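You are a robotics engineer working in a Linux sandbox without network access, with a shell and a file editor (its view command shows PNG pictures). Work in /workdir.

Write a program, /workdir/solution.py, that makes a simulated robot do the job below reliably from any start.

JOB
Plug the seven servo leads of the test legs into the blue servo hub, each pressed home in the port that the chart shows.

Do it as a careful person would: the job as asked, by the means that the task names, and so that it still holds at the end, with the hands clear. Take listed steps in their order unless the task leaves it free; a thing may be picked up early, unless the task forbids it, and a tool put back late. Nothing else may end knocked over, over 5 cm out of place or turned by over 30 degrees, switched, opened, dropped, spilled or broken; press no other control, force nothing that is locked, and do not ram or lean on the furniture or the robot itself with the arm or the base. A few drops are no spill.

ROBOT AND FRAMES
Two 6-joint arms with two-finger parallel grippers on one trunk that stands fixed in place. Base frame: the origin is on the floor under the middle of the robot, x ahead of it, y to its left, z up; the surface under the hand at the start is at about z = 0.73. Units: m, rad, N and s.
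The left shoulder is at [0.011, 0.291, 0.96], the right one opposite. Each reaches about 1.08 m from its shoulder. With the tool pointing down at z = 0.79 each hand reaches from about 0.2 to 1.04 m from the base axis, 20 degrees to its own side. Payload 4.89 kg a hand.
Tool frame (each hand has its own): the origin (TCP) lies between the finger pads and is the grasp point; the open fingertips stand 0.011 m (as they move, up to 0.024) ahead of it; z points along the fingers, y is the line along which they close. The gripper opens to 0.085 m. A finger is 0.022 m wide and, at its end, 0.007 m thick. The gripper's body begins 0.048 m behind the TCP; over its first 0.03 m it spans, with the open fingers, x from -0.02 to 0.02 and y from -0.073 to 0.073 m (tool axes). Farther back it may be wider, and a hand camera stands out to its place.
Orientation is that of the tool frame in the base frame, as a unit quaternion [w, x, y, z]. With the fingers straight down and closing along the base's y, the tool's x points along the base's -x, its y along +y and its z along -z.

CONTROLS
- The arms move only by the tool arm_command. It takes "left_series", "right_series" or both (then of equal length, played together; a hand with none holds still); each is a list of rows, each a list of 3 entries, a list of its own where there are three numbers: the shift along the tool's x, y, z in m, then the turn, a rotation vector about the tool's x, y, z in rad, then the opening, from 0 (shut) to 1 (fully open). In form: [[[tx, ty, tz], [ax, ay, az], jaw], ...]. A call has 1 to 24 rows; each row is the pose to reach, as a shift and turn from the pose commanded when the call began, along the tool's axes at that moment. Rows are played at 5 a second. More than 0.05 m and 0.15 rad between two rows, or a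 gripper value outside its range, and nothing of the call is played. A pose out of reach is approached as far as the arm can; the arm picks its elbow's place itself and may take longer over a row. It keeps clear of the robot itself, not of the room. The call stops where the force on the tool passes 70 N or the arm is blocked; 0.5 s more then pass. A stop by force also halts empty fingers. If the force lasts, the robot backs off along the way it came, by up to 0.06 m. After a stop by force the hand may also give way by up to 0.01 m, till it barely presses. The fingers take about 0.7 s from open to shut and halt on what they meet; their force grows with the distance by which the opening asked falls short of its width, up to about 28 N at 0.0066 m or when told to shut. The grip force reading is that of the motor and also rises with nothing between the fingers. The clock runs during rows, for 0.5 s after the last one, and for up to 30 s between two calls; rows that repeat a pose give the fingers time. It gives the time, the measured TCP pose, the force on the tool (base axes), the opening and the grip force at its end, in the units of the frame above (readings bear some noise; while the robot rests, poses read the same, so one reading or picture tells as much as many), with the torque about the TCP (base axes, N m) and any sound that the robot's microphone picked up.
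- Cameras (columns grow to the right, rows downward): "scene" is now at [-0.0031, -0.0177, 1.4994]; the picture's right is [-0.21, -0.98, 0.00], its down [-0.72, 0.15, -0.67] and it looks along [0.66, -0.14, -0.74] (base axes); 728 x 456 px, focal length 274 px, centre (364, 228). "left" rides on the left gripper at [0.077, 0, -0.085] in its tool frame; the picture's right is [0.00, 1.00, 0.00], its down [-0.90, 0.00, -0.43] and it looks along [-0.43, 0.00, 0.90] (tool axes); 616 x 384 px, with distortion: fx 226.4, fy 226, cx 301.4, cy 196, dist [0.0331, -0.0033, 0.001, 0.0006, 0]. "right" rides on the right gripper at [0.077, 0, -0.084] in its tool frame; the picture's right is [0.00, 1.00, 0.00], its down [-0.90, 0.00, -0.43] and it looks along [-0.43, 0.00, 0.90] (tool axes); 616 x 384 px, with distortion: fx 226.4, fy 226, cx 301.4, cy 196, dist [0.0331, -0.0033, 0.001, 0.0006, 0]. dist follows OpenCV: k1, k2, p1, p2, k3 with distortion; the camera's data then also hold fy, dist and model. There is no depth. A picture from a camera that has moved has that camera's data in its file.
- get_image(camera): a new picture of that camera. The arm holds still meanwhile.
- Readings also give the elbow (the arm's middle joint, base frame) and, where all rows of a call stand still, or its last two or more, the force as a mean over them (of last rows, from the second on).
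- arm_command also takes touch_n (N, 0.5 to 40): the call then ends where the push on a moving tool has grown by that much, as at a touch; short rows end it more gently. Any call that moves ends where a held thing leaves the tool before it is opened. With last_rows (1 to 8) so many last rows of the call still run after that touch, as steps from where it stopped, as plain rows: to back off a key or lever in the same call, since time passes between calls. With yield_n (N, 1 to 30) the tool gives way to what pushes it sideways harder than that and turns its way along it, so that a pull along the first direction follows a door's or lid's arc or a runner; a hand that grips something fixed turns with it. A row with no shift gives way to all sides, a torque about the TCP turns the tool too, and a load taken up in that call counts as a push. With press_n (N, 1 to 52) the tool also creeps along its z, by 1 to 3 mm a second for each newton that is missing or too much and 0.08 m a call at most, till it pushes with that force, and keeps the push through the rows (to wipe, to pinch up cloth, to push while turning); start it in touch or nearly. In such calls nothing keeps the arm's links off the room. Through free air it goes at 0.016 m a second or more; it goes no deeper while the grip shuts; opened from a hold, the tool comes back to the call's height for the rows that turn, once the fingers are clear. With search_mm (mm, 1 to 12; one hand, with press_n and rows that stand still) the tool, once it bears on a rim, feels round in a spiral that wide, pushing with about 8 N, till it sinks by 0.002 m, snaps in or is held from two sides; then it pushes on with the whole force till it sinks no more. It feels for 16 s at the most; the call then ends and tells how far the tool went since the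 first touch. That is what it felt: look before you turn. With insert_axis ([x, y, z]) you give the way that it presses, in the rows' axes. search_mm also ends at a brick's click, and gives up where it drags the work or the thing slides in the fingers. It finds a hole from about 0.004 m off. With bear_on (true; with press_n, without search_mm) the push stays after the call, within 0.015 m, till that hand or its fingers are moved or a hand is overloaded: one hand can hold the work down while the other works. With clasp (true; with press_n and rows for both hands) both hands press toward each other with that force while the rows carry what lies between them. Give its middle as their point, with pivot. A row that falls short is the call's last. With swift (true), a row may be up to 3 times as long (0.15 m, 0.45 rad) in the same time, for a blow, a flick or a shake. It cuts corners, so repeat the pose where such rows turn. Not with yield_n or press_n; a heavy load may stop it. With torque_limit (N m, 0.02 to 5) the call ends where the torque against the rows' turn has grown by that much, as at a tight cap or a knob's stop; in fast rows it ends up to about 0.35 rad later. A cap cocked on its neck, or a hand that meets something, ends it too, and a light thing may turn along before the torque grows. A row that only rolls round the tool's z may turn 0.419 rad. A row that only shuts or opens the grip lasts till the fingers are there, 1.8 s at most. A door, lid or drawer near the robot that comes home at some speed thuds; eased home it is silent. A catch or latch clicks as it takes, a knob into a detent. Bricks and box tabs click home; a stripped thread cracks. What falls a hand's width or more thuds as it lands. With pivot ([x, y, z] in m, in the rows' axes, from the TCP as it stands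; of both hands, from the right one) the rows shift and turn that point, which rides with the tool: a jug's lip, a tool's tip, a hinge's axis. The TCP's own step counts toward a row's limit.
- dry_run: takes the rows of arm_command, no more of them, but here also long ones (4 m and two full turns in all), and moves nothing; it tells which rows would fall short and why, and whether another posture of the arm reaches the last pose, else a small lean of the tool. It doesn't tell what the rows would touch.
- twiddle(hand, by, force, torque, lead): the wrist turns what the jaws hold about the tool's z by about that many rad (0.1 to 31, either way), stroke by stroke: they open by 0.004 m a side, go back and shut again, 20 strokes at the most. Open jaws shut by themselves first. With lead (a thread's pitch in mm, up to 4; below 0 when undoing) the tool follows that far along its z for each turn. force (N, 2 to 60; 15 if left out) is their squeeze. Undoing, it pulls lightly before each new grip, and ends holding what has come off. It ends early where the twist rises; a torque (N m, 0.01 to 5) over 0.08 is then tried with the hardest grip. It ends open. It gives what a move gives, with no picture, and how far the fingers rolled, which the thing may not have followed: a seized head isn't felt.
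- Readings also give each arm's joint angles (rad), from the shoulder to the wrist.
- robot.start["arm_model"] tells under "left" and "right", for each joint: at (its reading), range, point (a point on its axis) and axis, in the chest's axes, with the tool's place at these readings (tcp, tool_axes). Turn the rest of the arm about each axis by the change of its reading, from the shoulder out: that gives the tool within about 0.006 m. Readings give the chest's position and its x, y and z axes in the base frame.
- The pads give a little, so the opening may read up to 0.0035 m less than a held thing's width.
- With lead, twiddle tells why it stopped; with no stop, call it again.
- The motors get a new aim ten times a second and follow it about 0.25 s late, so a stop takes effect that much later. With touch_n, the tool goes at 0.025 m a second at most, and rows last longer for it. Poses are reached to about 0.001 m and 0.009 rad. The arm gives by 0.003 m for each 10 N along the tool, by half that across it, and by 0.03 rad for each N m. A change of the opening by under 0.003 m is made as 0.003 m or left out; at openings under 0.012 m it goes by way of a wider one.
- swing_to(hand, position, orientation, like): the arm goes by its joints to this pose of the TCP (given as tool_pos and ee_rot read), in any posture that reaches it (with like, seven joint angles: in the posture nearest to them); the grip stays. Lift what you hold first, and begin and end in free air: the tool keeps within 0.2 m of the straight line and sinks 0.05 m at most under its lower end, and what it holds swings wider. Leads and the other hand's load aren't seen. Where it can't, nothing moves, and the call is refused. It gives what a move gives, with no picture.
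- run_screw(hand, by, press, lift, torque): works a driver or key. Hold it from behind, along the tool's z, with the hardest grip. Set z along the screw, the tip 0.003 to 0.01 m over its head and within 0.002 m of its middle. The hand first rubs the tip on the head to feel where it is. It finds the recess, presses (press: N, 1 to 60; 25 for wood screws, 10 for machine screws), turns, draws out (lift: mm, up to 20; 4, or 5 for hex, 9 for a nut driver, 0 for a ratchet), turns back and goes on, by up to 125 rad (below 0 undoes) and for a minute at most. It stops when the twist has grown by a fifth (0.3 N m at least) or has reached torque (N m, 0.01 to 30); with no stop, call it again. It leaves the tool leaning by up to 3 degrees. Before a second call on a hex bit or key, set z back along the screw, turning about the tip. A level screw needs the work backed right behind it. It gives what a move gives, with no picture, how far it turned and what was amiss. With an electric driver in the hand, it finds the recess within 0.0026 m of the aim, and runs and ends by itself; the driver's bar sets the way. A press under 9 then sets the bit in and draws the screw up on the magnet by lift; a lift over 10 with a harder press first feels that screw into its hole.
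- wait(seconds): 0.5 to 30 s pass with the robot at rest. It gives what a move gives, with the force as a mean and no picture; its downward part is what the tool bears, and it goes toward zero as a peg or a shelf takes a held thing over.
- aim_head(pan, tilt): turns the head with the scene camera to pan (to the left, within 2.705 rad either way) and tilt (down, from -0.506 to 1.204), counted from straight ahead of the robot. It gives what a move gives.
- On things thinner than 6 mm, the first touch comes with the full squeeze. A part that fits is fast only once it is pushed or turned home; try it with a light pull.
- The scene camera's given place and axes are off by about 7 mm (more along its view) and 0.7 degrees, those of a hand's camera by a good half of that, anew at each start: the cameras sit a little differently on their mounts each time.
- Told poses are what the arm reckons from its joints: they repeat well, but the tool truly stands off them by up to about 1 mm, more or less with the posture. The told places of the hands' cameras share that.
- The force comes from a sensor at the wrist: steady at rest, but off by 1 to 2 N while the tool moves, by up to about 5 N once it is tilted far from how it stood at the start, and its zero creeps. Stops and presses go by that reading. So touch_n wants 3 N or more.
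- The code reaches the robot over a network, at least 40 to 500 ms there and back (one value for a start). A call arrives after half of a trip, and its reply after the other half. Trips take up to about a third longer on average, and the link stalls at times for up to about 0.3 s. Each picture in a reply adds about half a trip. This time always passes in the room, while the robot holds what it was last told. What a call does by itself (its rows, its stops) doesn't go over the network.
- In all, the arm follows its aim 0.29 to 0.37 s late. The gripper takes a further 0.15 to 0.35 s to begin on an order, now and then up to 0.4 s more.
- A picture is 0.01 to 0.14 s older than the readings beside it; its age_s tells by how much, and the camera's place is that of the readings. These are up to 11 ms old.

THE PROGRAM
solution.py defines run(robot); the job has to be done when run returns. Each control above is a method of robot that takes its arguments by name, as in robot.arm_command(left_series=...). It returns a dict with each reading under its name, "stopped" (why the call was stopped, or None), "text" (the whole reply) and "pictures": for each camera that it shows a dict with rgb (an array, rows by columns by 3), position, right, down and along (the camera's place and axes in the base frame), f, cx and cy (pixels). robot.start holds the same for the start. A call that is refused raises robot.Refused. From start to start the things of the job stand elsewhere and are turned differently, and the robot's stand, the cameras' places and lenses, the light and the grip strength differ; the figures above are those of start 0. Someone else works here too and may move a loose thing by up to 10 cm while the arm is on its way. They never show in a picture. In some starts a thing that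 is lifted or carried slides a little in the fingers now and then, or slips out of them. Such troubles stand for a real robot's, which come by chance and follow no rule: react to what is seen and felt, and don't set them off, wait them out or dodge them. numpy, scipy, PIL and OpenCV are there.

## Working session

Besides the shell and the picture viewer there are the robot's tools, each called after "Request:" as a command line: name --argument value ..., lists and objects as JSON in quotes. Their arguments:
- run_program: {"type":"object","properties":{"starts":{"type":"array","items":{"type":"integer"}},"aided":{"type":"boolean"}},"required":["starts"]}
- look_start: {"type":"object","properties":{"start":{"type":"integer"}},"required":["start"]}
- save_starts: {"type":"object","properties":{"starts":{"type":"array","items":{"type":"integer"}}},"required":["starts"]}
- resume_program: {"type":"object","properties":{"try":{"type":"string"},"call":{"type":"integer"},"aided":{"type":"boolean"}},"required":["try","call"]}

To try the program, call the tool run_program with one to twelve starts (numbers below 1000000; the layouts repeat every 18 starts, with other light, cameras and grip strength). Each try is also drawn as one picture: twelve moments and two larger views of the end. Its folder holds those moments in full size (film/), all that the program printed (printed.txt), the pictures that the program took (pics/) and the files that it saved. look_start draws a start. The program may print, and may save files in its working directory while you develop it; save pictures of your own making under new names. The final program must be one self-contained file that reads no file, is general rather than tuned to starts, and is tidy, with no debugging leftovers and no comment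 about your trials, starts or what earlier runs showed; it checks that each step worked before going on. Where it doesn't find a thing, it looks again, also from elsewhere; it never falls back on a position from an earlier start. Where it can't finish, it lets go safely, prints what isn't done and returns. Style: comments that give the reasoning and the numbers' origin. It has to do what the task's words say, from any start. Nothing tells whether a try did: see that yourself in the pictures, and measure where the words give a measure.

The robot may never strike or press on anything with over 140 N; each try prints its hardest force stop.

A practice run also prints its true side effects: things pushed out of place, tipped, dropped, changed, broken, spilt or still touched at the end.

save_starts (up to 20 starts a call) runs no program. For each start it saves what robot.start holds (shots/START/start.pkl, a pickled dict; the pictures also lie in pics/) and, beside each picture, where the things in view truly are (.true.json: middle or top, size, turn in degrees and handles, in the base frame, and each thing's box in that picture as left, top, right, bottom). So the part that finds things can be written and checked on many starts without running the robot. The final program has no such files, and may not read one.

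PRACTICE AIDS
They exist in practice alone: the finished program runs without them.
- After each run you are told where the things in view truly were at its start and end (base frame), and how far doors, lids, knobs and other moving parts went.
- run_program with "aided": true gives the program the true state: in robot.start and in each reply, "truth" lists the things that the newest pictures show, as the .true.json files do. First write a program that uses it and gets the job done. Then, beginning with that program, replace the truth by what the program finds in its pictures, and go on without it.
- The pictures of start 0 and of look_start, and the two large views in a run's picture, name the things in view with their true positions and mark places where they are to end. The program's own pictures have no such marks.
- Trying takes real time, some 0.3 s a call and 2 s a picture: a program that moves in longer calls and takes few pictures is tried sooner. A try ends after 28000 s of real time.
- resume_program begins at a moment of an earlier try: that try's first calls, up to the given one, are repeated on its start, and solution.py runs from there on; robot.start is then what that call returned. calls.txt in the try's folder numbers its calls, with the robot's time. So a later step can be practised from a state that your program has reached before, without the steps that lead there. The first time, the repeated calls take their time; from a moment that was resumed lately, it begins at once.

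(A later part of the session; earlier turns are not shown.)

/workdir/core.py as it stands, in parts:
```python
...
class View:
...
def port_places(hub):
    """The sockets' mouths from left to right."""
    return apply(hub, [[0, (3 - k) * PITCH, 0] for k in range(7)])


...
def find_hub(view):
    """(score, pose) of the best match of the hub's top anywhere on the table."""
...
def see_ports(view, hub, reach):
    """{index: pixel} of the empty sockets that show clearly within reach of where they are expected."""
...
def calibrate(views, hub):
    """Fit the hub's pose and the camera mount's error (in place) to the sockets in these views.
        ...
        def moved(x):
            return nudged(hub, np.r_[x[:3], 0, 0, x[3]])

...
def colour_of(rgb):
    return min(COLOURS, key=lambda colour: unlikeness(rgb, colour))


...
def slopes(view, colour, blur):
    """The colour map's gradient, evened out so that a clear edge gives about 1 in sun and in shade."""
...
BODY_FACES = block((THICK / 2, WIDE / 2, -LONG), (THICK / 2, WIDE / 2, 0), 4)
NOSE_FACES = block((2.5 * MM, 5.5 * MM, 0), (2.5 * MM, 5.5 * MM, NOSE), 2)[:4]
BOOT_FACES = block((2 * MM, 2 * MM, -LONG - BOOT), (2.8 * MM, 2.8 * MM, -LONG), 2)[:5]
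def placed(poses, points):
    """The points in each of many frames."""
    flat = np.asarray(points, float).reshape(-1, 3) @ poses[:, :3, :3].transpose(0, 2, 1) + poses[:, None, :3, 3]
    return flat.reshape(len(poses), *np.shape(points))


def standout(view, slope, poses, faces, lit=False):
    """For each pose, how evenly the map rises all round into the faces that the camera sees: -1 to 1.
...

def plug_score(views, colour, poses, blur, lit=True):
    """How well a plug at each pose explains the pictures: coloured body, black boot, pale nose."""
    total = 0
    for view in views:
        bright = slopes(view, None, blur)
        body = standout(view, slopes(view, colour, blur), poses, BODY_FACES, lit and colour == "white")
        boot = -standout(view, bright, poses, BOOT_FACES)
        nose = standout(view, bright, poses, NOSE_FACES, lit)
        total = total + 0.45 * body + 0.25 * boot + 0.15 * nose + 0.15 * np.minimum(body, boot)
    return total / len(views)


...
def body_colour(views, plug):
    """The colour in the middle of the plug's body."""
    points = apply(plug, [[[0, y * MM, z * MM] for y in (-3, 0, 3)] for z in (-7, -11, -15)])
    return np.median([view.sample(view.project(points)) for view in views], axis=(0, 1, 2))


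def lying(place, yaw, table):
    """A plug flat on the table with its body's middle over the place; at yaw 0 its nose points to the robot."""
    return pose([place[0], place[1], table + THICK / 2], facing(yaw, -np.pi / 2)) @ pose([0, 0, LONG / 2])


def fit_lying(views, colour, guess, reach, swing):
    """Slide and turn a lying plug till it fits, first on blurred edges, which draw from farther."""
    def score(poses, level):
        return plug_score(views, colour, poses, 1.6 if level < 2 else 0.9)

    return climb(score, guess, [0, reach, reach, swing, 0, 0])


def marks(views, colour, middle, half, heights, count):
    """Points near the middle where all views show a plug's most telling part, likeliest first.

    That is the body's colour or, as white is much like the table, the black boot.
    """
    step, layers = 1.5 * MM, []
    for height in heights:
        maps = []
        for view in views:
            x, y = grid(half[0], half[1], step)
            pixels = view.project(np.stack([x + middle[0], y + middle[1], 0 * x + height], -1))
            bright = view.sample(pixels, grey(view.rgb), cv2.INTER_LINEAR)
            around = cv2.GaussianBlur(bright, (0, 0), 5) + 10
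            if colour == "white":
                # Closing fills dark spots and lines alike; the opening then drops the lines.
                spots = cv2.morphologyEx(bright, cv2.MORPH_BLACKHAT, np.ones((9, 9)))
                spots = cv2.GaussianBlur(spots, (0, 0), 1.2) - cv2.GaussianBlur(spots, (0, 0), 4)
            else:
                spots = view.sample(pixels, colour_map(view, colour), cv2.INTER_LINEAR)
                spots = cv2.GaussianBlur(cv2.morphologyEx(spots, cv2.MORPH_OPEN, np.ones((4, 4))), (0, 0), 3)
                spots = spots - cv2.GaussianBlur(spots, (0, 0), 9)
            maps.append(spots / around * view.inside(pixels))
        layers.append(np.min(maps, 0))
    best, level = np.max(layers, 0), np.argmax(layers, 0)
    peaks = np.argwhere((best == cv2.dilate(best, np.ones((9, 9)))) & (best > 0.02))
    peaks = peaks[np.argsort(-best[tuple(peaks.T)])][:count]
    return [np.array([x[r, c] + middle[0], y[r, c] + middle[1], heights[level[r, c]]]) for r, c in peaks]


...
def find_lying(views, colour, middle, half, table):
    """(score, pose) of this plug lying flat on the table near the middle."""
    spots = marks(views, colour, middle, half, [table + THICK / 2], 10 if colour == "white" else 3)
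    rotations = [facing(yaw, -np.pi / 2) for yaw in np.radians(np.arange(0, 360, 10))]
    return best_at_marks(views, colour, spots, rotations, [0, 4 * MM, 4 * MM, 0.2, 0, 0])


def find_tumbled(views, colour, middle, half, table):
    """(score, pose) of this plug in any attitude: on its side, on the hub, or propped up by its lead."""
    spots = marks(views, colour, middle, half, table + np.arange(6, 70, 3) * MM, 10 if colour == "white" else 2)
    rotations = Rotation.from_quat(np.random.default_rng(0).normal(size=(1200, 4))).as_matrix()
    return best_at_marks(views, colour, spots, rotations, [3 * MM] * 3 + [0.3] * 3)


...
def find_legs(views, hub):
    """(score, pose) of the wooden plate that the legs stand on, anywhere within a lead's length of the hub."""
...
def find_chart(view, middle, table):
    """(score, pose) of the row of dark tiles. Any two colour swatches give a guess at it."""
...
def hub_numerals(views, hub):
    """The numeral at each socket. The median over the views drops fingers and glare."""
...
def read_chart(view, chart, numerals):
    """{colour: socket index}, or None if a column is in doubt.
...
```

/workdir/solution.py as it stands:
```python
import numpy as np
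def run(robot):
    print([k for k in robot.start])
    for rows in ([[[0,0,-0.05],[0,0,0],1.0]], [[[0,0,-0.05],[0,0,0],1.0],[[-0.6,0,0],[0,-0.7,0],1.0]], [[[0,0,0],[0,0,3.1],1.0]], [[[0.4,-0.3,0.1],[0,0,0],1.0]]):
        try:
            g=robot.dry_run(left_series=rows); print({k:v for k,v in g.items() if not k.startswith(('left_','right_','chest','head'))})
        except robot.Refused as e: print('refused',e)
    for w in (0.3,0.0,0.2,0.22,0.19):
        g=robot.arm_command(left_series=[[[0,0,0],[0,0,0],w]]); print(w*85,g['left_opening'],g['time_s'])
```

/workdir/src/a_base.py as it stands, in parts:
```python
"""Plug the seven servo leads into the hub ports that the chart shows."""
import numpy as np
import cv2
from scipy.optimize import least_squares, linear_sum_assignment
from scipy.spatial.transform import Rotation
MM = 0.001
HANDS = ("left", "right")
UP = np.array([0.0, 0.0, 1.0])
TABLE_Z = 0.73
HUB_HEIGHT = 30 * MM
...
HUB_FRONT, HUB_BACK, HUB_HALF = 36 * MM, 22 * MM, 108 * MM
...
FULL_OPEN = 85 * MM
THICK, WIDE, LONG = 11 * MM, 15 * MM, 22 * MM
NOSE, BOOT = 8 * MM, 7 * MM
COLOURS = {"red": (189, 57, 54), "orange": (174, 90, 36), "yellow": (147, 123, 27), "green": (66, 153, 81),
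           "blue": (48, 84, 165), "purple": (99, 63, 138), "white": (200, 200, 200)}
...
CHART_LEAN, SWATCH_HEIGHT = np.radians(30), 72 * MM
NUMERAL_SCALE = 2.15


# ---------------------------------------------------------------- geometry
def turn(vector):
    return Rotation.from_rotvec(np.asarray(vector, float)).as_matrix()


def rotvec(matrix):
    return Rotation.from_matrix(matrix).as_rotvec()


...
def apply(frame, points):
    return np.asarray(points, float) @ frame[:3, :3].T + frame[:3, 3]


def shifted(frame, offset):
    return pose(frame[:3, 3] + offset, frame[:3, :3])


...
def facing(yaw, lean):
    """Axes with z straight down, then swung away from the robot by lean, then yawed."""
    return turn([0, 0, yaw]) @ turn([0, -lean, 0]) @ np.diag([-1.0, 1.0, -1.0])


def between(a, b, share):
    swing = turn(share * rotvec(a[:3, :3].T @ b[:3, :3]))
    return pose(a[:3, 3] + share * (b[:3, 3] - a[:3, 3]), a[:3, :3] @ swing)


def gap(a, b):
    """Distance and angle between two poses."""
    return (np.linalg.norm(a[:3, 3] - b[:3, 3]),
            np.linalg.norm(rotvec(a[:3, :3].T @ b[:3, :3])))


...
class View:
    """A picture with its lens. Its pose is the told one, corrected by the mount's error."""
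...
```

```bash
cd /workdir && python3 - <<'E'
s=open('src/c_plug.py').read()
s=s.replace('''def plug_score(views, colour, poses, blur, lit=True):
    """How well a plug at each pose explains the pictures: coloured body, black boot, pale nose."""
    total = 0
    for view in views:
        bright = slopes(view, None, blur)
        body = standout(view, slopes(view, colour, blur), poses, BODY_FACES, lit and colour == "white")
        boot = -standout(view, bright, poses, BOOT_FACES)
        nose = standout(view, bright, poses, NOSE_FACES, lit)
        total = total + 0.45 * body + 0.25 * boot + 0.15 * nose + 0.15 * np.minimum(body, boot)
    return total / len(views)
''','''def plug_score(views, colour, lit=True, nose=0.15):
    """A measure for climb of how well a plug explains the pictures: coloured body, black boot, pale nose."""
    def score(poses, level):
        # Blurred edges draw from farther, sharp ones place better.
        blur, total = 1.6 if level < 2 else 0.9, 0
        for view in views:
            bright = slopes(view, None, blur)
            body = standout(view, slopes(view, colour, blur), poses, BODY_FACES, lit and colour == "white")
            boot = -standout(view, bright, poses, BOOT_FACES)
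            total = total + (0.45 * body + 0.25 * boot + 0.15 * np.minimum(body, boot)
                             + nose * standout(view, bright, poses, NOSE_FACES, lit))
        return total / len(views)

    return score
''')
i=s.index('def fit_lying'); j=s.index('def marks')
s=s[:i]+s[j:]
s=s.replace('''    def score(poses, level):
        return plug_score(views, colour, poses, 1.6 if level < 2 else 0.9)

    rough''','''    score = plug_score(views, colour)
    rough''')
s+='''

def find_plug(views, colour, middle, half, table):
    """The plug's pose near the middle, or None. Two views tell whether it lies flat."""
    score, plug = find_lying(views, colour, middle, half, table)
    if score < SURE_FIT:
        # With three more ways to move, a tumbled fit always gains a little.
        other_score, other = find_tumbled(views, colour, middle, half, table)
        if other_score > score + 0.07:
            score, plug = other_score, other
    return plug if score > FAIR_FIT else None


def lies_flat(plug, table):
    return plug[2, 0] > 0.999 and abs(plug[2, 3] - table - THICK / 2) < 2 * MM


def centre_of(plug):
    return apply(plug, [0, 0, -LONG / 2])
'''
open('src/c_plug.py','w').write(s)
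s=open('src/a_base.py').read()
s=s.replace('''NUMERAL_SCALE = 2.15
''','''NUMERAL_SCALE = 2.15
FAIR_FIT, SURE_FIT = 0.5, 0.75
''')
s=s.replace('''def between(a, b, share):''','''def yaw_of(frame):
    """The yaw that facing was given, read off the y axis."""
    return np.arctan2(-frame[0, 1], frame[1, 1])


def between(a, b, share):''')
open('src/a_base.py','w').write(s)
E
cat > src/e_arm.py <<'E'


# ---------------------------------------------------------------- the arms

class Mishap(Exception):
    """A step did not work; the text says how."""


class Stopped(Mishap):
    """The robot ended a move early: at a touch, or because the held thing was gone."""


# Half the hand's outline from the fingertips back: z, inner y, outer y, half x. The first rows
# are the fingers, whose y counts from the pads.
FINGER_OUTLINE = np.array([[23.5, 0, 7, 11], [12, 0, 12, 11], [-14, 0, 15, 13.5], [-27, 0, 31, 13.5]]) * MM
PALM_OUTLINE = np.array([[-62, 0, 68, 20], [-80, 0, 66, 38], [-140, 0, 50, 45], [-300, 0, 60, 60]]) * MM
FINGERTIP = FINGER_OUTLINE[0, 0]
CAMERA_PLACE, CAMERA_HALF = np.array([77, 0, -85]) * MM, 25 * MM


def hand_points(opening):
    """Points on the hand's surface in the tool frame."""
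    outline = np.vstack([FINGER_OUTLINE + [0, opening / 2, opening / 2, 0], PALM_OUTLINE])
    rows = np.concatenate([np.linspace(a, b, 4, endpoint=False) for a, b in zip(outline, outline[1:])])
    points = [[sx * half, sy * y, z] for z, inner, outer, half in rows
              for sx in (-1, 0, 1) for sy in (-1, 1) for y in (inner, (inner + outer) / 2, outer)]
    corners = [[x, y, z] for x in (-1, 1) for y in (-1, 1) for z in (-1, 1)]
    return np.vstack([points, CAMERA_PLACE + CAMERA_HALF * np.array(corners)])


def box(frame, low, high):
    """An obstacle: the frame of its middle, and its half size."""
    low, high = np.array(low, float), np.array(high, float)
    return frame @ pose((low + high) / 2), (high - low) / 2


def clearance(poses, points, boxes):
    """For each pose, how far the points that ride on it stay outside all the boxes."""
    points = placed(np.reshape(poses, (-1, 4, 4)), points)
    return np.min([(abs((points - frame[:3, 3]) @ frame[:3, :3]) - half).max(-1).min(-1) for frame, half in boxes], 0)


class Arm:
    """One arm with its camera, moved by absolute poses."""

    def __init__(self, robot, name):
        self.robot, self.name = robot, name
        self.side = 1 if name == "left" else -1
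        self.mount = np.zeros(6)
        self.hub = None
        self.reply = robot.start
        self.aim = self.pose
        self.jaw = min(1.0, self.opening / FULL_OPEN)

    def reading(self, what):
        return self.reply[f"{self.name}_{what}"]

    @property
    def pose(self):
        w, x, y, z = self.reading("ee_rot")
        return pose(self.reading("tool_pos"), Rotation.from_quat([x, y, z, w]).as_matrix())

    @property
    def opening(self):
        return self.reading("opening")

    @property
    def force(self):
        return np.array(self.reading("wrist_force"))

    @property
    def table(self):
        return self.hub[2, 3] - HUB_HEIGHT

    def port(self, index):
        """The pose of a plug that is home in this socket."""
        return pose(port_places(self.hub)[index], self.hub[:3, :3] @ facing(0, 0))

    def heard(self, sound):
        return sound in str(self.reply.get("heard"))

    def look(self):
        return View(self.robot.get_image(camera=self.name)["pictures"][self.name], self.mount)

    def rows(self, poses):
        steps = [np.linalg.inv(self.aim) @ each for each in poses]
        return {f"{self.name}_series": [[step[:3, 3].tolist(), rotvec(step[:3, :3]).tolist(), self.jaw]
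                                        for step in steps]}

    def steps(self, goals, stride):
        """Poses a row apart on the straight lines through the goals."""
        poses, last = [], self.aim
        for goal in goals:
            distance, angle = gap(last, goal)
            count = int(np.ceil(max(distance / stride, angle / 0.12, 1e-6)))
            poses += [between(last, goal, (k + 1) / count) for k in range(count)]
            last = goal
        return poses

    def reaches(self, *goals):
        return "fall short" not in self.robot.dry_run(**self.rows(goals))["text"]

    def play(self, poses, **options):
        """One call. Rows count from the commanded pose, which a stop resets to the measured one."""
        self.reply = self.robot.arm_command(**self.rows(poses), **options)
        if self.reply["stopped"]:
            self.aim = self.pose
            raise Stopped(self.reply["stopped"])
        self.aim = poses[-1]

    def move(self, *goals, stride=40 * MM, **options):
        """Go through the goals in free air."""
        poses = self.steps(goals, stride)
        for first in range(0, len(poses), 23):
            part = poses[first:first + 23]
            # The arm trails its aim by up to 0.37 s: a still row lets it settle.
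            self.play(part + part[-1:], **options)
            distance, angle = gap(self.pose, self.aim)
            # The commanded pose is never told. Readings scatter round it by joint friction, so
            # half of a small difference is taken over, and all of a large one.
            self.aim = between(self.aim, self.pose, 0.5 if distance < 1.5 * MM else 1.0)
            if distance > 12 * MM or angle > 0.06:
                raise Mishap("a pose is out of reach")

    def feel(self, goal, force):
        """Go gently to the goal or to a touch; gives how far short the tool stands."""
        try:
            self.move(goal, stride=5 * MM, touch_n=force)
        except Stopped:
            pass
        return gap(self.pose, goal)[0]

    def bear(self, goal):
        """Command a pose that contact may keep the tool from reaching; the arm acts as a spring."""
        self.play(self.steps([goal], 1.5 * MM) + [goal] * 2)

    def grip(self, width):
        self.jaw = width / FULL_OPEN
        self.play([self.aim])
E
cat > src/f_job.py <<'E'


# ---------------------------------------------------------------- the job

SAFE_HEIGHT = 0.23
OPENINGS = (30 * MM, 22 * MM)
LET_GO = 17.5 * MM
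# The tool in the plug's frame. The hand leans 45 degrees along the plug, so one grip serves both
# on the table and at the socket. The fingers' lower corner is 1.2 mm over the table and 18.5 mm
# behind the shoulder, which keeps their other corner 3 mm off the hub when the plug is home.
HOLD = pose([-4.3 * MM, 0, -18.5 * MM], turn([0, -np.pi / 4, 0])) @ pose([11 * MM, 0, -FINGERTIP])
STIFFNESS, SIDE_STIFFNESS = 2.2 / MM, 6 / MM
FULL_PUSH = 22.0
# Places to look over, in the hub's frame: both sides, behind, in front, and the far corners.
LOOKOUTS = [(-0.02, 0.23), (0.08, 0.0), (-0.02, -0.23), (-0.04, 0.0), (0.12, 0.25), (0.12, -0.25)]


def raised(frame, height):
    return shifted(frame, UP * max(0.0, height - frame[2, 3]))


def column(tool):
    """The poses that the tool passes as it comes straight down."""
    return [shifted(tool, UP * rise) for rise in (0, 0.01, 0.025, 0.05, 0.08, 0.11, 0.14)]


class Job:
    def __init__(self, robot):
        self.left, self.right = self.arms = [Arm(robot, name) for name in HANDS]
        self.hub = self.legs = None
        self.furniture = []
        self.ports = {}     # colour: socket index, from the chart
        self.seen = {}      # colour: where the loose plug was last seen
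        self.rests = {}     # colour: where it first lay, which its lead is known to reach
        self.home = set()

    # ------------------------------------------------------------ getting about

    def local(self, point):
        return apply(np.linalg.inv(self.hub), point)

    def obstacles(self, but=None):
        """Boxes round all that the hand must not touch, except the plug that it is after."""
        body = ([-THICK / 2, -WIDE / 2, -LONG - BOOT], [THICK / 2, WIDE / 2, NOSE])
        plugs = [self.left.port(self.ports[colour]) if colour in self.home else self.seen.get(colour)
                 for colour in self.ports if colour != but]
        return self.furniture + [box(plug, *body) for plug in plugs if plug is not None]

    def room(self, tools, opening, but=None):
        return clearance(tools, hand_points(opening), self.obstacles(but)).min()

    def flight(self, arm, goal):
        """The way to a goal over everything on the table, the arches of the leads too."""
        start, end = (raised(each, TABLE_Z + SAFE_HEIGHT) for each in (arm.aim, goal))
        # The wrist cannot turn all the way round, so a wide turn goes by the straight-ahead pose.
        middle = [pose((start[:3, 3] + end[:3, 3]) / 2, facing(0, 0))] if gap(start, end)[1] > 2 else []
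        return [start, *middle, end, goal]

    def park(self, arm):
        rest = pose([0.48, arm.side * 0.40, 1.02], facing(0, 0))
        if gap(arm.aim, rest)[0] > 0.02:
            arm.move(*self.flight(arm, rest))

    def take_over(self, arm):
        self.park(self.right if arm is self.left else self.left)

    def fly(self, arm, goal):
        self.take_over(arm)
        arm.move(*self.flight(arm, goal))

    def can_fly(self, arm, *goals):
        self.take_over(arm)
        return arm.reaches(*self.flight(arm, goals[0]), *goals[1:])

    def nearer_first(self, point):
        return self.arms if self.local(point)[1] > 0 else self.arms[::-1]

    # ------------------------------------------------------------ getting to know the bench

    def meet_hub(self, arm):
        """Find the hub and calibrate this arm's camera on it; gives the pictures."""
        for x, y in ((0.52, arm.side * 0.08), (0.45, -arm.side * 0.1), (0.62, arm.side * 0.25), (0.62, 0)):
            self.fly(arm, pose([x, y, 1.02], facing(0, 0)))
            views = [arm.look()]
            hub = find_hub(views[0])[1]
            if len(see_ports(views[0], hub, 9 * MM)) < 3:
                continue
            # Leans and a yaw make the mount's error and the hub's place show differently.
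            for x, z, yaw, leans in ((0, 0.11, 0, (-40, -25, -15)), (0.02, 0.06, 0, (-5, 5)),
                                     (0, 0.07, -arm.side * 50, (5, 15)), (-0.01, 0.09, 0, (40,))):
                goals = (hub @ pose([x, 0, z], facing(*np.radians([yaw, lean]))) for lean in leans)
                goal = next((each for each in goals if arm.reaches(shifted(each, [0.01, 0, 0]))), None)
                if goal is not None:
                    arm.move(goal)
                    views.append(arm.look())
            hub, count, miss = calibrate(views, hub)
            if count >= 18 and miss < 0.4:
                arm.hub = hub
                return views
            arm.mount[:] = 0
        raise Mishap("the hub is not to be seen")

    def meet_legs(self, arm, views):
        for y in (0.1, -0.1, None):
            score, self.legs = find_legs(views, self.hub)
            if score > 0.2:
                # Plate and feet, then the legs and waist with 6 mm to spare.
                self.furniture += [box(self.legs, [-0.061, -0.087, 0], [0.061, 0.087, 0.02]),
                                   box(self.legs, [-0.041, -0.064, 0], [0.05, 0.064, 0.178])]
                return
            if y is not None:
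                self.fly(arm, self.hub @ pose([0.05, y, 0.2], facing(0, 0.2)))
                views = [arm.look()]
        raise Mishap("the legs are not to be seen")

    def meet_chart(self, numerals):
        """Look along the back of the table till the chart can be read."""
        for x, y in ((0.04, 0.28), (0.0, 0.38), (0.02, 0.15), (0.04, -0.28), (0.0, -0.1), (-0.05, 0.28)):
            arm = self.left if y > 0 else self.right
            self.fly(arm, self.hub @ pose([x, y, 0.24], facing(0, np.radians(38))))
            view = arm.look()
            score, chart = find_chart(view, apply(self.hub, [0.3, y, 0]), arm.table)
            self.ports = score > 0.6 and read_chart(view, chart, numerals) or {}
            if self.ports:
                # The board, with 15 mm to spare.
                self.furniture.append(box(chart, [-0.15, -0.195, -0.1], [0.08, 0.195, 0.015]))
                return
        raise Mishap("the chart cannot be read")

    def survey(self):
        for arm in self.arms:
            self.park(arm)
        self.meet_hub(self.right)
        views = self.meet_hub(self.left)
        self.hub = self.left.hub
        # The hub with 1.5 mm to spare, and the tabs that it is screwed down by.
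        self.furniture = [box(self.hub, [-HUB_FRONT - 1.5 * MM, -HUB_HALF - 1.5 * MM, -HUB_HEIGHT],
                              [HUB_BACK + 1.5 * MM, HUB_HALF + 1.5 * MM, 1.5 * MM]),
                          box(self.hub, [-0.018, -0.128, -HUB_HEIGHT], [0.012, 0.128, 6 * MM - HUB_HEIGHT])]
        self.meet_legs(self.left, views)
        self.meet_chart(hub_numerals(views, self.hub))
        for x, y in LOOKOUTS:
            if len(self.seen) < len(self.ports):
                middle = apply(self.hub, [x, y, 0])
                arm, views = self.look_down(middle)
                for colour in self.ports:
                    if colour not in self.seen:
                        score, plug = find_lying(views, colour, middle, (0.1, 0.18), arm.table)
                        if score > FAIR_FIT:
                            self.seen[colour] = self.rests[colour] = plug

    def order(self):
        """First what lies between hub and legs, before other leads arch over it. Then side by side,
        the plug that passes most sockets first, so that none is carried under a lead."""
        def rank(colour):
            if colour not in self.seen:
                return 0, 0
            y = self.local(self.seen[colour][:3, 3])[1]
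            if abs(y) < HUB_HALF:
                return 0, 0
            return (1, self.ports[colour]) if y < 0 else (2, -self.ports[colour])

        return sorted(self.ports, key=rank)

    # ------------------------------------------------------------ finding a plug

    def look_down(self, middle, yaw=0.0):
        """Two pictures of a place, 8 cm apart; gives the arm that took them too."""
        for arm in self.nearer_first(middle):
            for height in (0.15, 0.18, 0.21, SAFE_HEIGHT):
                centre = pose([middle[0], middle[1], arm.table + height], facing(yaw, 0))
                goals = [centre @ pose([-0.01, way * arm.side * 0.04, 0]) for way in (-1, 1)]
                if self.room(column(goals[0]) + column(goals[1]), OPENINGS[0]) > 0.01:
                    break
            if self.can_fly(arm, *goals):
                arm.jaw = OPENINGS[0] / FULL_OPEN
                self.fly(arm, goals[0])
                first = arm.look()
                arm.move(goals[1])
                return arm, [first, arm.look()]
        raise Mishap("a place to look from is out of reach")

    def locate(self, colour):
        """The plug's pose, seen from right above: where it last was, else anywhere round the hub."""
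        places = [apply(self.hub, [x, y, 0]) for x, y in LOOKOUTS]
        if colour in self.seen:
            last = centre_of(self.seen[colour])
            places = [last] + sorted(places, key=lambda place: np.linalg.norm(place[:2] - last[:2]))
        for yaw in (0.0, 1.0):
            for middle in places:
                arm, views = self.look_down(middle, -yaw * np.sign(self.local(middle)[1]))
                plug = find_plug(views, colour, middle, (0.1, 0.16), arm.table)
                if plug is not None and np.linalg.norm((centre_of(plug) - middle)[:2]) > 0.05:
                    middle = centre_of(plug)
                    arm, views = self.look_down(middle)
                    plug = find_plug(views, colour, middle, (0.05, 0.05), arm.table)
                if plug is not None:
                    self.seen[colour] = plug
                    return plug
        raise Mishap("it is not to be seen")

    # ------------------------------------------------------------ picking up and putting down

    def ready_grip(self, colour, plug, spare=0.0):
        """The widest opening with which the lying plug can be taken in the grip for the socket, or None."""
        if abs(yaw_of(plug)) < WRIST_YAW:
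            for opening in OPENINGS:
                if self.room(column(plug @ HOLD), opening, colour) > spare:
                    return opening
        return None

    def come_down(self, arm, colour, tool, opening):
        """Bring the open fingers to 15 mm over a grip, feeling the way where it is narrow."""
        arm.jaw = opening / FULL_OPEN
        narrow = self.room(column(tool)[3:], opening, colour) < 0.01
        self.fly(arm, shifted(tool, UP * (0.14 if narrow else 0.05)))
        if arm.feel(shifted(tool, UP * 0.015), 8) > 3 * MM:
            raise Mishap("something is in the hand's way")

    def close_on(self, arm, tool, widths):
        # A fingertip may land on a lead, which is 3 mm thick; the grip is still good then.
        if arm.feel(tool, 6) > 4 * MM:
            raise Mishap("the fingers cannot get down beside it")
        arm.grip(0)
        if not widths[0] < arm.opening < widths[1]:
            raise Mishap(f"the fingers shut to {arm.opening / MM:.1f} mm")

    def pick(self, arm, colour, plug, opening):
        """Take the lying plug; gives the tool's pose in the plug's frame."""
        self.come_down(arm, colour, plug @ HOLD, opening)
        # It may have been moved meanwhile, and this arm has its own idea of the table's height.
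        view = arm.look()
        score, plug = climb(plug_score([view], colour), lying(centre_of(plug), yaw_of(plug), arm.table),
                            [0, 8 * MM, 8 * MM, 0.35, 0, 0])
        if score < 0.4 or colour_of(body_colour([view], plug)) != colour:
            raise Mishap("it is no longer where it was")
        self.seen[colour] = plug
        if self.room(plug @ HOLD, opening, colour) < -1.5 * MM:
            raise Mishap("it has shifted into a tight place")
        arm.move(shifted(plug @ HOLD, UP * 0.012), stride=5 * MM)
        self.close_on(arm, plug @ HOLD, (WIDE - 1.5 * MM, WIDE + 1.2 * MM))
        # The pads have turned the plug along them and pushed it to their middle.
        hold = np.linalg.inv(plug) @ arm.pose
        return pose([hold[0, 3], 0, hold[2, 3]], turn([0, rotvec(hold[:3, :3])[1], 0]))

    def regard(self, arm, colour, hold):
        """The hold as the hand's camera shows it.

        The camera faces the plug's broad side, so it sees a slide along the plug, and the sideways
        offset between the true fingers and the arm's reckoning.
        """
        if abs(arm.opening - WIDE) > 2 * MM:
            raise Mishap("it has slipped from the fingers")
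        score, plug = climb(plug_score([arm.look()], colour, lit=False), arm.pose @ np.linalg.inv(hold),
                            [0, 1.5 * MM, 6 * MM, 0, 0, 0], 300)
        return np.linalg.inv(plug) @ arm.pose if score > 0.2 else hold

    def ascent(self, plug, axes):
        """Plug poses from where it lies up to the lane in front of the sockets, where it has these axes.

        In the lane the plug passes 25 mm over the seated ones, and its lead slides over theirs.
        """
        x, y, _ = self.local(plug[:3, 3])
        inward = (self.legs[:3, 3] - plug[:3, 3]) * [1, 1, 0]
        # Far from the legs the lead has no slack to spare; near them the hand needs room to turn.
        slack = 0.015 * inward / np.linalg.norm(inward) if abs(y) > HUB_HALF else np.zeros(3)
        away = self.hub[:3, 0] * min(0.0, 0.04 - x)
        high = raised(shifted(plug, slack), self.hub[2, 3] + (0.025 if abs(y) > HUB_HALF + 0.02 else 0.05))
        return [shifted(plug, UP * 0.02 + slack / 2), high, shifted(high, away),
                pose(apply(self.hub, [-0.02, np.clip(y, -0.15, 0.15), 0.057]), axes)]

    def resting_places(self, colour, table):
        """Flat poses from which the plug can be taken for the socket, those near its first place first."""
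        y = self.local(self.seen[colour][:3, 3])[1]
        rest = self.rests.get(colour, lying(apply(self.hub, [0.04, np.copysign(0.17, y), 0]), 0, table))
        first, legs = centre_of(rest), self.legs[:3, 3]
        # Leads are known to reach the end sockets, 0.24 m from the plate's middle with their arch.
        tether = max(np.linalg.norm((first - legs)[:2]) + 5 * MM, 0.24)
        steps = [(dx * 0.015, dy * 0.015, dyaw * 0.3) for dx in range(-4, 5) for dy in range(-4, 5)
                 for dyaw in (0, -1, 1)]
        for dx, dy, dyaw in sorted(steps, key=lambda step: np.hypot(*step[:2]) + 0.05 * abs(step[2])):
            plug = lying(first + [dx, dy, 0], np.clip(yaw_of(rest), -np.pi / 2, np.pi / 2) + dyaw, table)
            if (np.linalg.norm((centre_of(plug) - legs)[:2]) < tether
                    and clearance(plug, BODY_FACES.reshape(-1, 3), self.obstacles(colour))[0] > 0.018
                    and self.ready_grip(colour, plug, 6 * MM)):
                yield plug

    def put_down(self, arm, colour, hold, way, plug):
        """Carry the plug along the way, set it on the table by feel and take the hand out."""
        tool = plug @ hold
        # Where the fingers reach past the plug, it falls the last few millimetres.
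        tool = shifted(tool, UP * max(0.0, arm.table + MM - apply(tool, hand_points(arm.opening))[:, 2].min()))
        arm.move(*[each @ hold for each in way], shifted(tool, UP * 0.008), stride=25 * MM)
        arm.feel(tool, 5)
        self.seen[colour] = plug
        arm.grip(arm.opening + 9 * MM)
        arm.move(arm.aim @ pose([0, 0, -0.02]), stride=0.01)

    def loose_grips(self, colour, plug, table):
        """(tool, opening) for taking the plug in any way from above, the most upright first."""
        across = min(plug[:3, 0], plug[:3, 1], key=lambda axis: abs(axis[2]))
        down = across * across[2] - UP
        down /= np.linalg.norm(down)
        tilts = [(lean, roll) for lean in (0, -20, 20, -40, 40) for roll in (0, -10, 10, -20, 20)]
        for lean, roll in sorted(tilts, key=lambda tilt: abs(tilt[0]) + 3 * abs(tilt[1])):
            for closing in sorted((across, -across), key=lambda axis: -axis[1]):
                axes = np.c_[np.cross(closing, down), closing, down] @ turn([0, np.radians(lean), 0])
                tool = pose(centre_of(plug), axes @ turn([np.radians(roll), 0, 0])) @ pose([0, 0, 4 * MM - FINGERTIP])
                for opening in OPENINGS:
                    for rise in (0, 2 * MM, 4 * MM, 6 * MM):
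                        grip = shifted(tool, UP * rise)
                        if (abs(yaw_of(grip)) < WRIST_YAW and apply(grip, hand_points(opening))[:, 2].min() > table + MM
                                and self.room(column(grip), opening, colour) > 0):
                            yield grip, opening
                            break

    def lay_out(self, colour, plug, skip):
        """Move a plug that cannot be taken as it lies to a flat, free place."""
        table = self.left.table
        places = (place for place in self.resting_places(colour, table)
                  if np.linalg.norm(centre_of(place) - centre_of(plug)) > 0.012)
        places = list(islice(places, 12))
        grips = list(islice(self.loose_grips(colour, plug, table), 24))
        # After a failure, begin with another grip.
        first = 2 * skip % max(len(grips), 1)
        grips = grips[first:] + grips[:first]
        # A plug on its side cannot be laid flat, as the hand would lie on the table. Leaning by
        # 45 degrees it is past its balance and falls flat.
        for rolls in ((0, 180), (45, -45, 135, -135)):
            for (tool, opening), place, roll in product(grips, places, rolls):
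                hold = np.linalg.inv(plug) @ tool
                goal = place @ pose([0, 0, 0], turn([0, 0, np.radians(roll)]))
                end = shifted(goal @ hold, UP * 8 * MM)
                if (abs(yaw_of(end)) > WRIST_YAW or abs(yaw_of(end) - yaw_of(tool)) > 2.9
                        or apply(end, hand_points(WIDE))[:, 2].min() < table - 4 * MM or end[2, 2] > -0.55
                        or self.room(column(end), opening, colour) < 0):
                    continue
                for arm in self.nearer_first((tool[:3, 3] + end[:3, 3]) / 2 - 0.2 * end[:3, 2]):
                    if self.can_fly(arm, tool, shifted(tool, UP * 0.05), end):
                        self.come_down(arm, colour, tool, opening)
                        self.close_on(arm, tool, (THICK - 3 * MM, WIDE + 6 * MM))
                        way = [shifted(plug, UP * 0.012), shifted(goal, UP * 0.012)]
                        if not lies_flat(plug, table) or gap(plug, goal)[0] > 0.07:
                            way = self.ascent(plug, plug[:3, :3]) + self.ascent(goal, goal[:3, :3])[::-1]
                        return self.put_down(arm, colour, np.linalg.inv(plug) @ arm.pose, way, goal)
        raise Mishap("the fingers cannot get at it")

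    # ------------------------------------------------------------ plugging in

    def push(self, arm, goal, idle):
        """Push down by growing steps, giving way to the socket's side force; True if the plug snaps in.

        The push is steered by position: a stop by force would back off and draw the plug out again.
        """
        snapped, height = False, np.inf
        for _ in range(9):
            arm.bear(goal)
            force, sunk, height = arm.force - idle, height - arm.pose[2, 3], arm.pose[2, 3]
            snapped |= arm.heard("snap")
            if force[2] > FULL_PUSH - 4 and (snapped or sunk < 0.25 * MM):
                break
            give = np.clip(force[:2] / SIDE_STIFFNESS, -0.7 * MM, 0.7 * MM)
            goal = shifted(goal, [*give, -np.clip((FULL_PUSH - force[2]) / STIFFNESS, 0, 4 * MM)])
        return snapped

    def let_go(self, arm):
        """Ease the push, open by no more than the neighbours allow, and draw the fingers off."""
        arm.bear(pose(arm.pose[:3, 3] + [0.3 * MM, 0, -0.5 * MM], arm.aim[:3, :3]))
        arm.grip(LET_GO)
        back = arm.aim @ pose([0, 0, -0.03])
        arm.move(back, shifted(back, [-0.02, 0, 0.03]), stride=0.012)

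    def plug_in(self, arm, colour, hold):
        """Press the held plug home. Gives the hold as last seen if it would not go in, else None."""
        port = arm.port(self.ports[colour])
        # The camera cannot see how far the plug has swung toward or away from it, so misses are
        # followed up along that line. The socket's chamfer draws a plug in from 1.3 mm off.
        for miss in (0, 2, -2, 4, -4, 6, -6):
            aim = port @ pose([(0.5 - miss) * MM, 0, 0])
            arm.move(aim @ pose([0, 0, -NOSE - 5 * MM]) @ hold, stride=0.012)
            hold = self.regard(arm, colour, hold)
            if not -6 * MM < hold[2, 3] - HOLD[2, 3] < 4 * MM:
                break
            arm.move(aim @ pose([0, 0, -NOSE - 2.5 * MM]) @ hold, stride=5 * MM)
            snapped = self.push(arm, aim @ pose([0, 0, -4.5 * MM]) @ hold, arm.force)
            # Without the sound, the depth tells: the catch lies 3.5 mm above home.
            if snapped or (arm.pose @ np.linalg.inv(self.regard(arm, colour, hold)))[2, 3] < port[2, 3] + 2.5 * MM:
                return self.let_go(arm)
            arm.move(raised(arm.pose, (port @ hold)[2, 3] + NOSE + 5 * MM), stride=4 * MM)
        return hold

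    def connect(self, colour):
        """Take one plug from wherever it is to its socket."""
        failures = 0
        for _ in range(8):
            try:
                plug = self.locate(colour)
                opening = self.ready_grip(colour, plug) if lies_flat(plug, self.left.table) else None
                arms = self.nearer_first(apply(plug @ HOLD, [0, 0, -0.2])) if opening else []
                arm = next((arm for arm in arms if self.can_fly(arm, shifted(plug @ HOLD, [0.01, 0, 0]))), None)
                # What foils two grips in a row is likely to lie beside the plug, so it is moved.
                if arm is None or failures % 3 == 2:
                    self.lay_out(colour, plug, failures)
                    failures += failures % 3 == 2
                    continue
                hold = self.pick(arm, colour, plug, OPENINGS[1] if failures % 3 else opening)
                port = arm.port(self.ports[colour])
                way = self.ascent(self.seen[colour], port[:3, :3]) + [port @ pose([0.02, 0, -0.055])]
                arm.move(*[each @ hold for each in way + [port @ pose([0, 0, -0.04])]], stride=25 * MM)
                hold = self.plug_in(arm, colour, self.regard(arm, colour, hold))
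                if hold is None:
                    self.home.add(colour)
                    return
                print(f"{colour} plug: it does not go in; laying it down for a new grip")
                place = next(self.resting_places(colour, arm.table), self.seen[colour])
                way = [port @ pose([0, 0, -0.04]), port @ pose([0.02, 0, -0.055])]
                self.put_down(arm, colour, hold, way + self.ascent(place, port[:3, :3])[::-1], place)
            except Mishap as why:
                print(f"{colour} plug: {why}")
                failures += 1
                self.free_hands(colour)

    def free_hands(self, colour=None):
        """After a mishap: set down what a hand still holds, open it and lift it clear."""
        for arm in self.arms:
            for _ in range(3):
                try:
                    if arm.jaw == 0:
                        if colour:
                            self.seen[colour] = arm.pose @ np.linalg.inv(HOLD)
                        if arm.opening > 5 * MM and arm.pose[2, 3] > arm.table + 0.035:
                            arm.feel(shifted(arm.aim, UP * (arm.table + 0.025 - arm.aim[2, 3])), 4)
                        arm.grip(max(arm.opening + 6 * MM, LET_GO))
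                    arm.move(raised(arm.aim, TABLE_Z + SAFE_HEIGHT), stride=0.02)
                    break
                except Mishap as why:
                    print(f"{arm.name} hand: {why}")

    # ------------------------------------------------------------ checking

    def inspect(self):
        """{colour: pose} of the plugs that stand in their sockets, seen from low in front."""
        arm = self.left if self.left.aim[2, 3] < self.right.aim[2, 3] else self.right
        goals = [arm.hub @ pose([-0.055, way * arm.side * 0.04, 0.07], facing(0, np.radians(33))) for way in (1, -1)]
        self.fly(arm, goals[0])
        views = [arm.look()]
        arm.move(goals[1])
        views.append(arm.look())
        standing = {}
        for colour, index in self.ports.items():
            # The socket leaves a plug free to rise and to lean a little.
            starts = [arm.port(index) @ pose([0, 0, -rise * MM]) for rise in range(0, 9, 2)]
            score, plug = climb(plug_score(views, colour, lit=False, nose=0), starts, [0, 0, 2 * MM, 0.1, 0.1, 0])
            if score > 0.25 and colour_of(body_colour(views, plug)) == colour:
                standing[colour] = plug @ pose([0, 0, 0]) if False else shifted(plug, self.hub[:3, 3] - arm.hub[:3, 3])
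        return standing

    def press_again(self, colour, rise):
        """Take a plug that stands proud in its socket by the usual grip and press it home."""
        arm = self.nearer_first(port_places(self.hub)[self.ports[colour]])[0]
        tool = shifted(arm.port(self.ports[colour]), UP * rise) @ HOLD
        arm.grip(WIDE + 5 * MM)
        self.fly(arm, tool @ pose([0, 0, -0.03]))
        self.close_on(arm, tool, (WIDE - 1.5 * MM, WIDE + 1.5 * MM))
        self.push(arm, shifted(arm.aim, -2 * MM * UP), arm.force)
        self.let_go(arm)

    def work(self):
        self.survey()
        order = self.order()
        for _ in range(4):
            for colour in order:
                if colour not in self.home:
                    self.connect(colour)
            rises = {colour: plug[2, 3] - self.hub[2, 3] for colour, plug in self.inspect().items()}
            print("rises", {c: round(r / MM, 1) for c, r in rises.items()})
            self.home = set(rises)
            proud = [colour for colour in rises if rises[colour] > 1.8 * MM]
            if len(rises) == len(order) and not proud:
                return
            for colour in proud:
                try:
                    self.press_again(colour, rises[colour])
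                except Mishap as why:
                    print(f"{colour} plug: {why}")
                    self.free_hands()


def run(robot):
    job = Job(robot)
    try:
        job.work()
    except (Mishap, robot.Refused) as why:
        print(f"Cannot go on: {why}")
    job.free_hands()
    for arm in job.arms:
        job.park(arm)
    left = [colour for colour in COLOURS if colour not in job.home]
    print(f"Not plugged in: {', '.join(left)}" if left else "All seven leads are plugged in.")
E
python3 - <<'E'
s=open('/workdir/src/a_base.py').read()
s=s.replace('import numpy as np\n','from itertools import islice, product\n\nimport numpy as np\n').replace(', linear_sum_assignment','').replace('FAIR_FIT, SURE','WRIST_YAW = np.radians(115)\nFAIR_FIT, SURE')
open('/workdir/src/a_base.py','w').write(s)
s=open('/workdir/src/f_job.py').read()
s=s.replace("plug @ pose([0, 0, 0]) if False else ","")
open('/workdir/src/f_job.py','w').write(s)
E
cat > dev_spy.py <<'E'


import pickle,sys,traceback,time
np.set_printoptions(precision=4,suppress=True,linewidth=200)
LOG=[]; TAG=['']; DETAIL=[]; SPY=[None]
_print=print
def note(*a): DETAIL.append('#%d '%SPY[0].n+' '.join(map(str,a)))
def print(*a): note('PRINT',*a); _print('#%d'%SPY[0].n,*[str(x)[:150] for x in a])
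class Spy:
    def __init__(s,r): s._r=r; s.start=r.start; s.Refused=r.Refused; s.truth={}; s.n=0; s.last=r.start; s.note(r.start)
    def note(s,g):
        for t in g.get('truth',[]): s.truth[t['name']]=t
    def __getattr__(s,k):
        def f(**kw):
            g=getattr(s._r,k)(**kw); s.n+=1
            if k=='get_image': s.note(g); LOG.append((s.n,TAG[0],kw['camera'],{a:b for a,b in s.last.items() if a not in('pictures','truth','arm_model')},g))
            elif 'left_tool_pos' in g: s.last=g
            if k=='dry_run' and 'short' in g['text']: note('dry',g['text'][:160])
            if g.get('heard') or g.get('stopped'): note('heard',g.get('heard'),'stop',str(g.get('stopped'))[:120])
            if 'pop' in str(g.get('heard')) or 'thud' in str(g.get('heard')): _print('#%d'%s.n,TAG[0],'heard',g.get('heard'))
            return g
        return f
def tinfo(c):
    t=SPY[0].truth.get(c+' plug'); return 'truth %s yaw %s tilt %s'%(t['centre'],t['yaw'],t['tilt']) if t else ''
def pinfo(p): return 'None' if p is None else 'c %s yaw %.0f tilt %.0f up %.2f'%(apply(p,[0,0,-0.0105]),np.degrees(np.arctan2(-p[1,2],-p[0,2]))+90,np.degrees(np.arccos(-p[2,2])),p[2,0])
def tagged(name):
    f=getattr(Job,name)
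    def g(self,*a,**k):
        old=TAG[0]; c=[x for x in a if isinstance(x,str)]
        if name!='regard' or True: TAG[0]=(c[0]+' ' if c else '')+name
        try: out=f(self,*a,**k)
        finally: TAG[0]=old
        if name=='locate': note(c[0],'located',pinfo(out),tinfo(c[0]))
        if name=='pick': note(c[0],'picked',pinfo(self.seen[c[0]]),tinfo(c[0]),'hold',1e3*(out-HOLD)[:3,3],a[0].name,a[3],a[0].opening)
        if name=='regard': note(c[0],'regard',1e3*(out-HOLD)[:3,3],pinfo(a[0].pose@np.linalg.inv(out)),tinfo(c[0])); self._hold=out; self._c=c[0]
        if name=='lay_out': print(c[0],'laid out from',pinfo(a[1]),'to',pinfo(self.seen[c[0]]))
        if name=='meet_hub': note(a[0].name,'hub',a[0].hub[:3,3],np.degrees(yaw_of(a[0].hub)),a[0].mount); META[a[0].name]=(a[0].hub,a[0].mount.copy())
        if name=='survey': note('legs',self.local(self.legs[:3,3]),self.ports,self.order()); META['state']=(self.legs,self.furniture,self.ports,dict(self.seen),dict(self.rests))
        if name=='push' and not out: _print('#%d'%SPY[0].n,getattr(self,'_c',''),'miss')
        if name=='let_go': note('let go',a[0].opening)
        if name=='inspect':
            for k,p in out.items(): note('inspect',k,pinfo(p),tinfo(k))
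        return out
    setattr(Job,name,g)
META={}
for name in 'meet_hub meet_legs meet_chart survey locate pick regard lay_out push let_go inspect press_again'.split(): tagged(name)
def logged(name):
    f=globals()[name]
    def g(*a,**k):
        out=f(*a,**k); note(name,*[x for x in a if isinstance(x,str)],'%.2f'%out[0],pinfo(out[1]) if name[5] in 'lt' and name!='find_legs' else ''); return out
    globals()[name]=g
for name in 'find_lying find_tumbled find_legs find_chart find_hub'.split(): logged(name)
_climb=climb
def climb(score,starts,spread,count=600,rounds=6):
    out=_climb(score,starts,spread,count,rounds)
    if sys._getframe(1).f_code.co_name in('pick','regard','inspect'): note('  fit',sys._getframe(1).f_code.co_name,'%.2f'%out[0])
    return out
_bear=Arm.bear
def bear(self,goal):
    _bear(self,goal); J=META['job']
    if hasattr(J,'_hold'): note('  bear',(1e3*((self.pose@np.linalg.inv(J._hold))[:3,3]-self.port(J.ports[J._c])[:3,3])).round(1),(self.force-sys._getframe(1).f_locals.get('idle',0)).round(1))
Arm.bear=bear
_init=Job.__init__
def init(self,robot): _init(self,robot); META['job']=self
Job.__init__=init
_run=run
def run(robot):
    robot=SPY[0]=Spy(robot); t0=time.process_time()
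    try: _run(robot)
    except Exception: _print(traceback.format_exc()[-900:])
    finally:
        TAG[0]='end'; robot.get_image(camera='scene')
        for c in COLOURS: note(c,tinfo(c))
        note('cpu',time.process_time()-t0)
        META.pop('job',None); pickle.dump(LOG,open('log.pkl','wb')); pickle.dump(META,open('meta.pkl','wb')); open('detail.txt','w').write('\n'.join(DETAIL)+'\n')
E
cat > mk.sh <<'E'
cd /workdir; cat src/a_base.py src/b_hub.py src/c_plug.py src/d_chart.py src/e_arm.py src/f_job.py > core.py; cat core.py "$@" > solution.py; python3 -c "import solution" && wc -l solution.py
E
sh mk.sh dev_spy.py; python3 -c "
from core import *
print(HOLD, apply(HOLD,[-0.011,0,0.0235]), apply(HOLD,[0.011,0,0.0235]), len(hand_points(0.03)))"; python3 -m pyflakes core.py 2>&1 | head
```

```text
1252 solution.py
[[ 0.70710678  0.         -0.70710678  0.02009518]
 [ 0.          1.          0.          0.        ]
 [ 0.70710678  0.          0.70710678 -0.02733883]
 [ 0.          0.          0.          1.        ]] [-0.0043  0.     -0.0185] [ 0.01125635  0.         -0.00294365] 512
python3.13: No module named pyflakes
```

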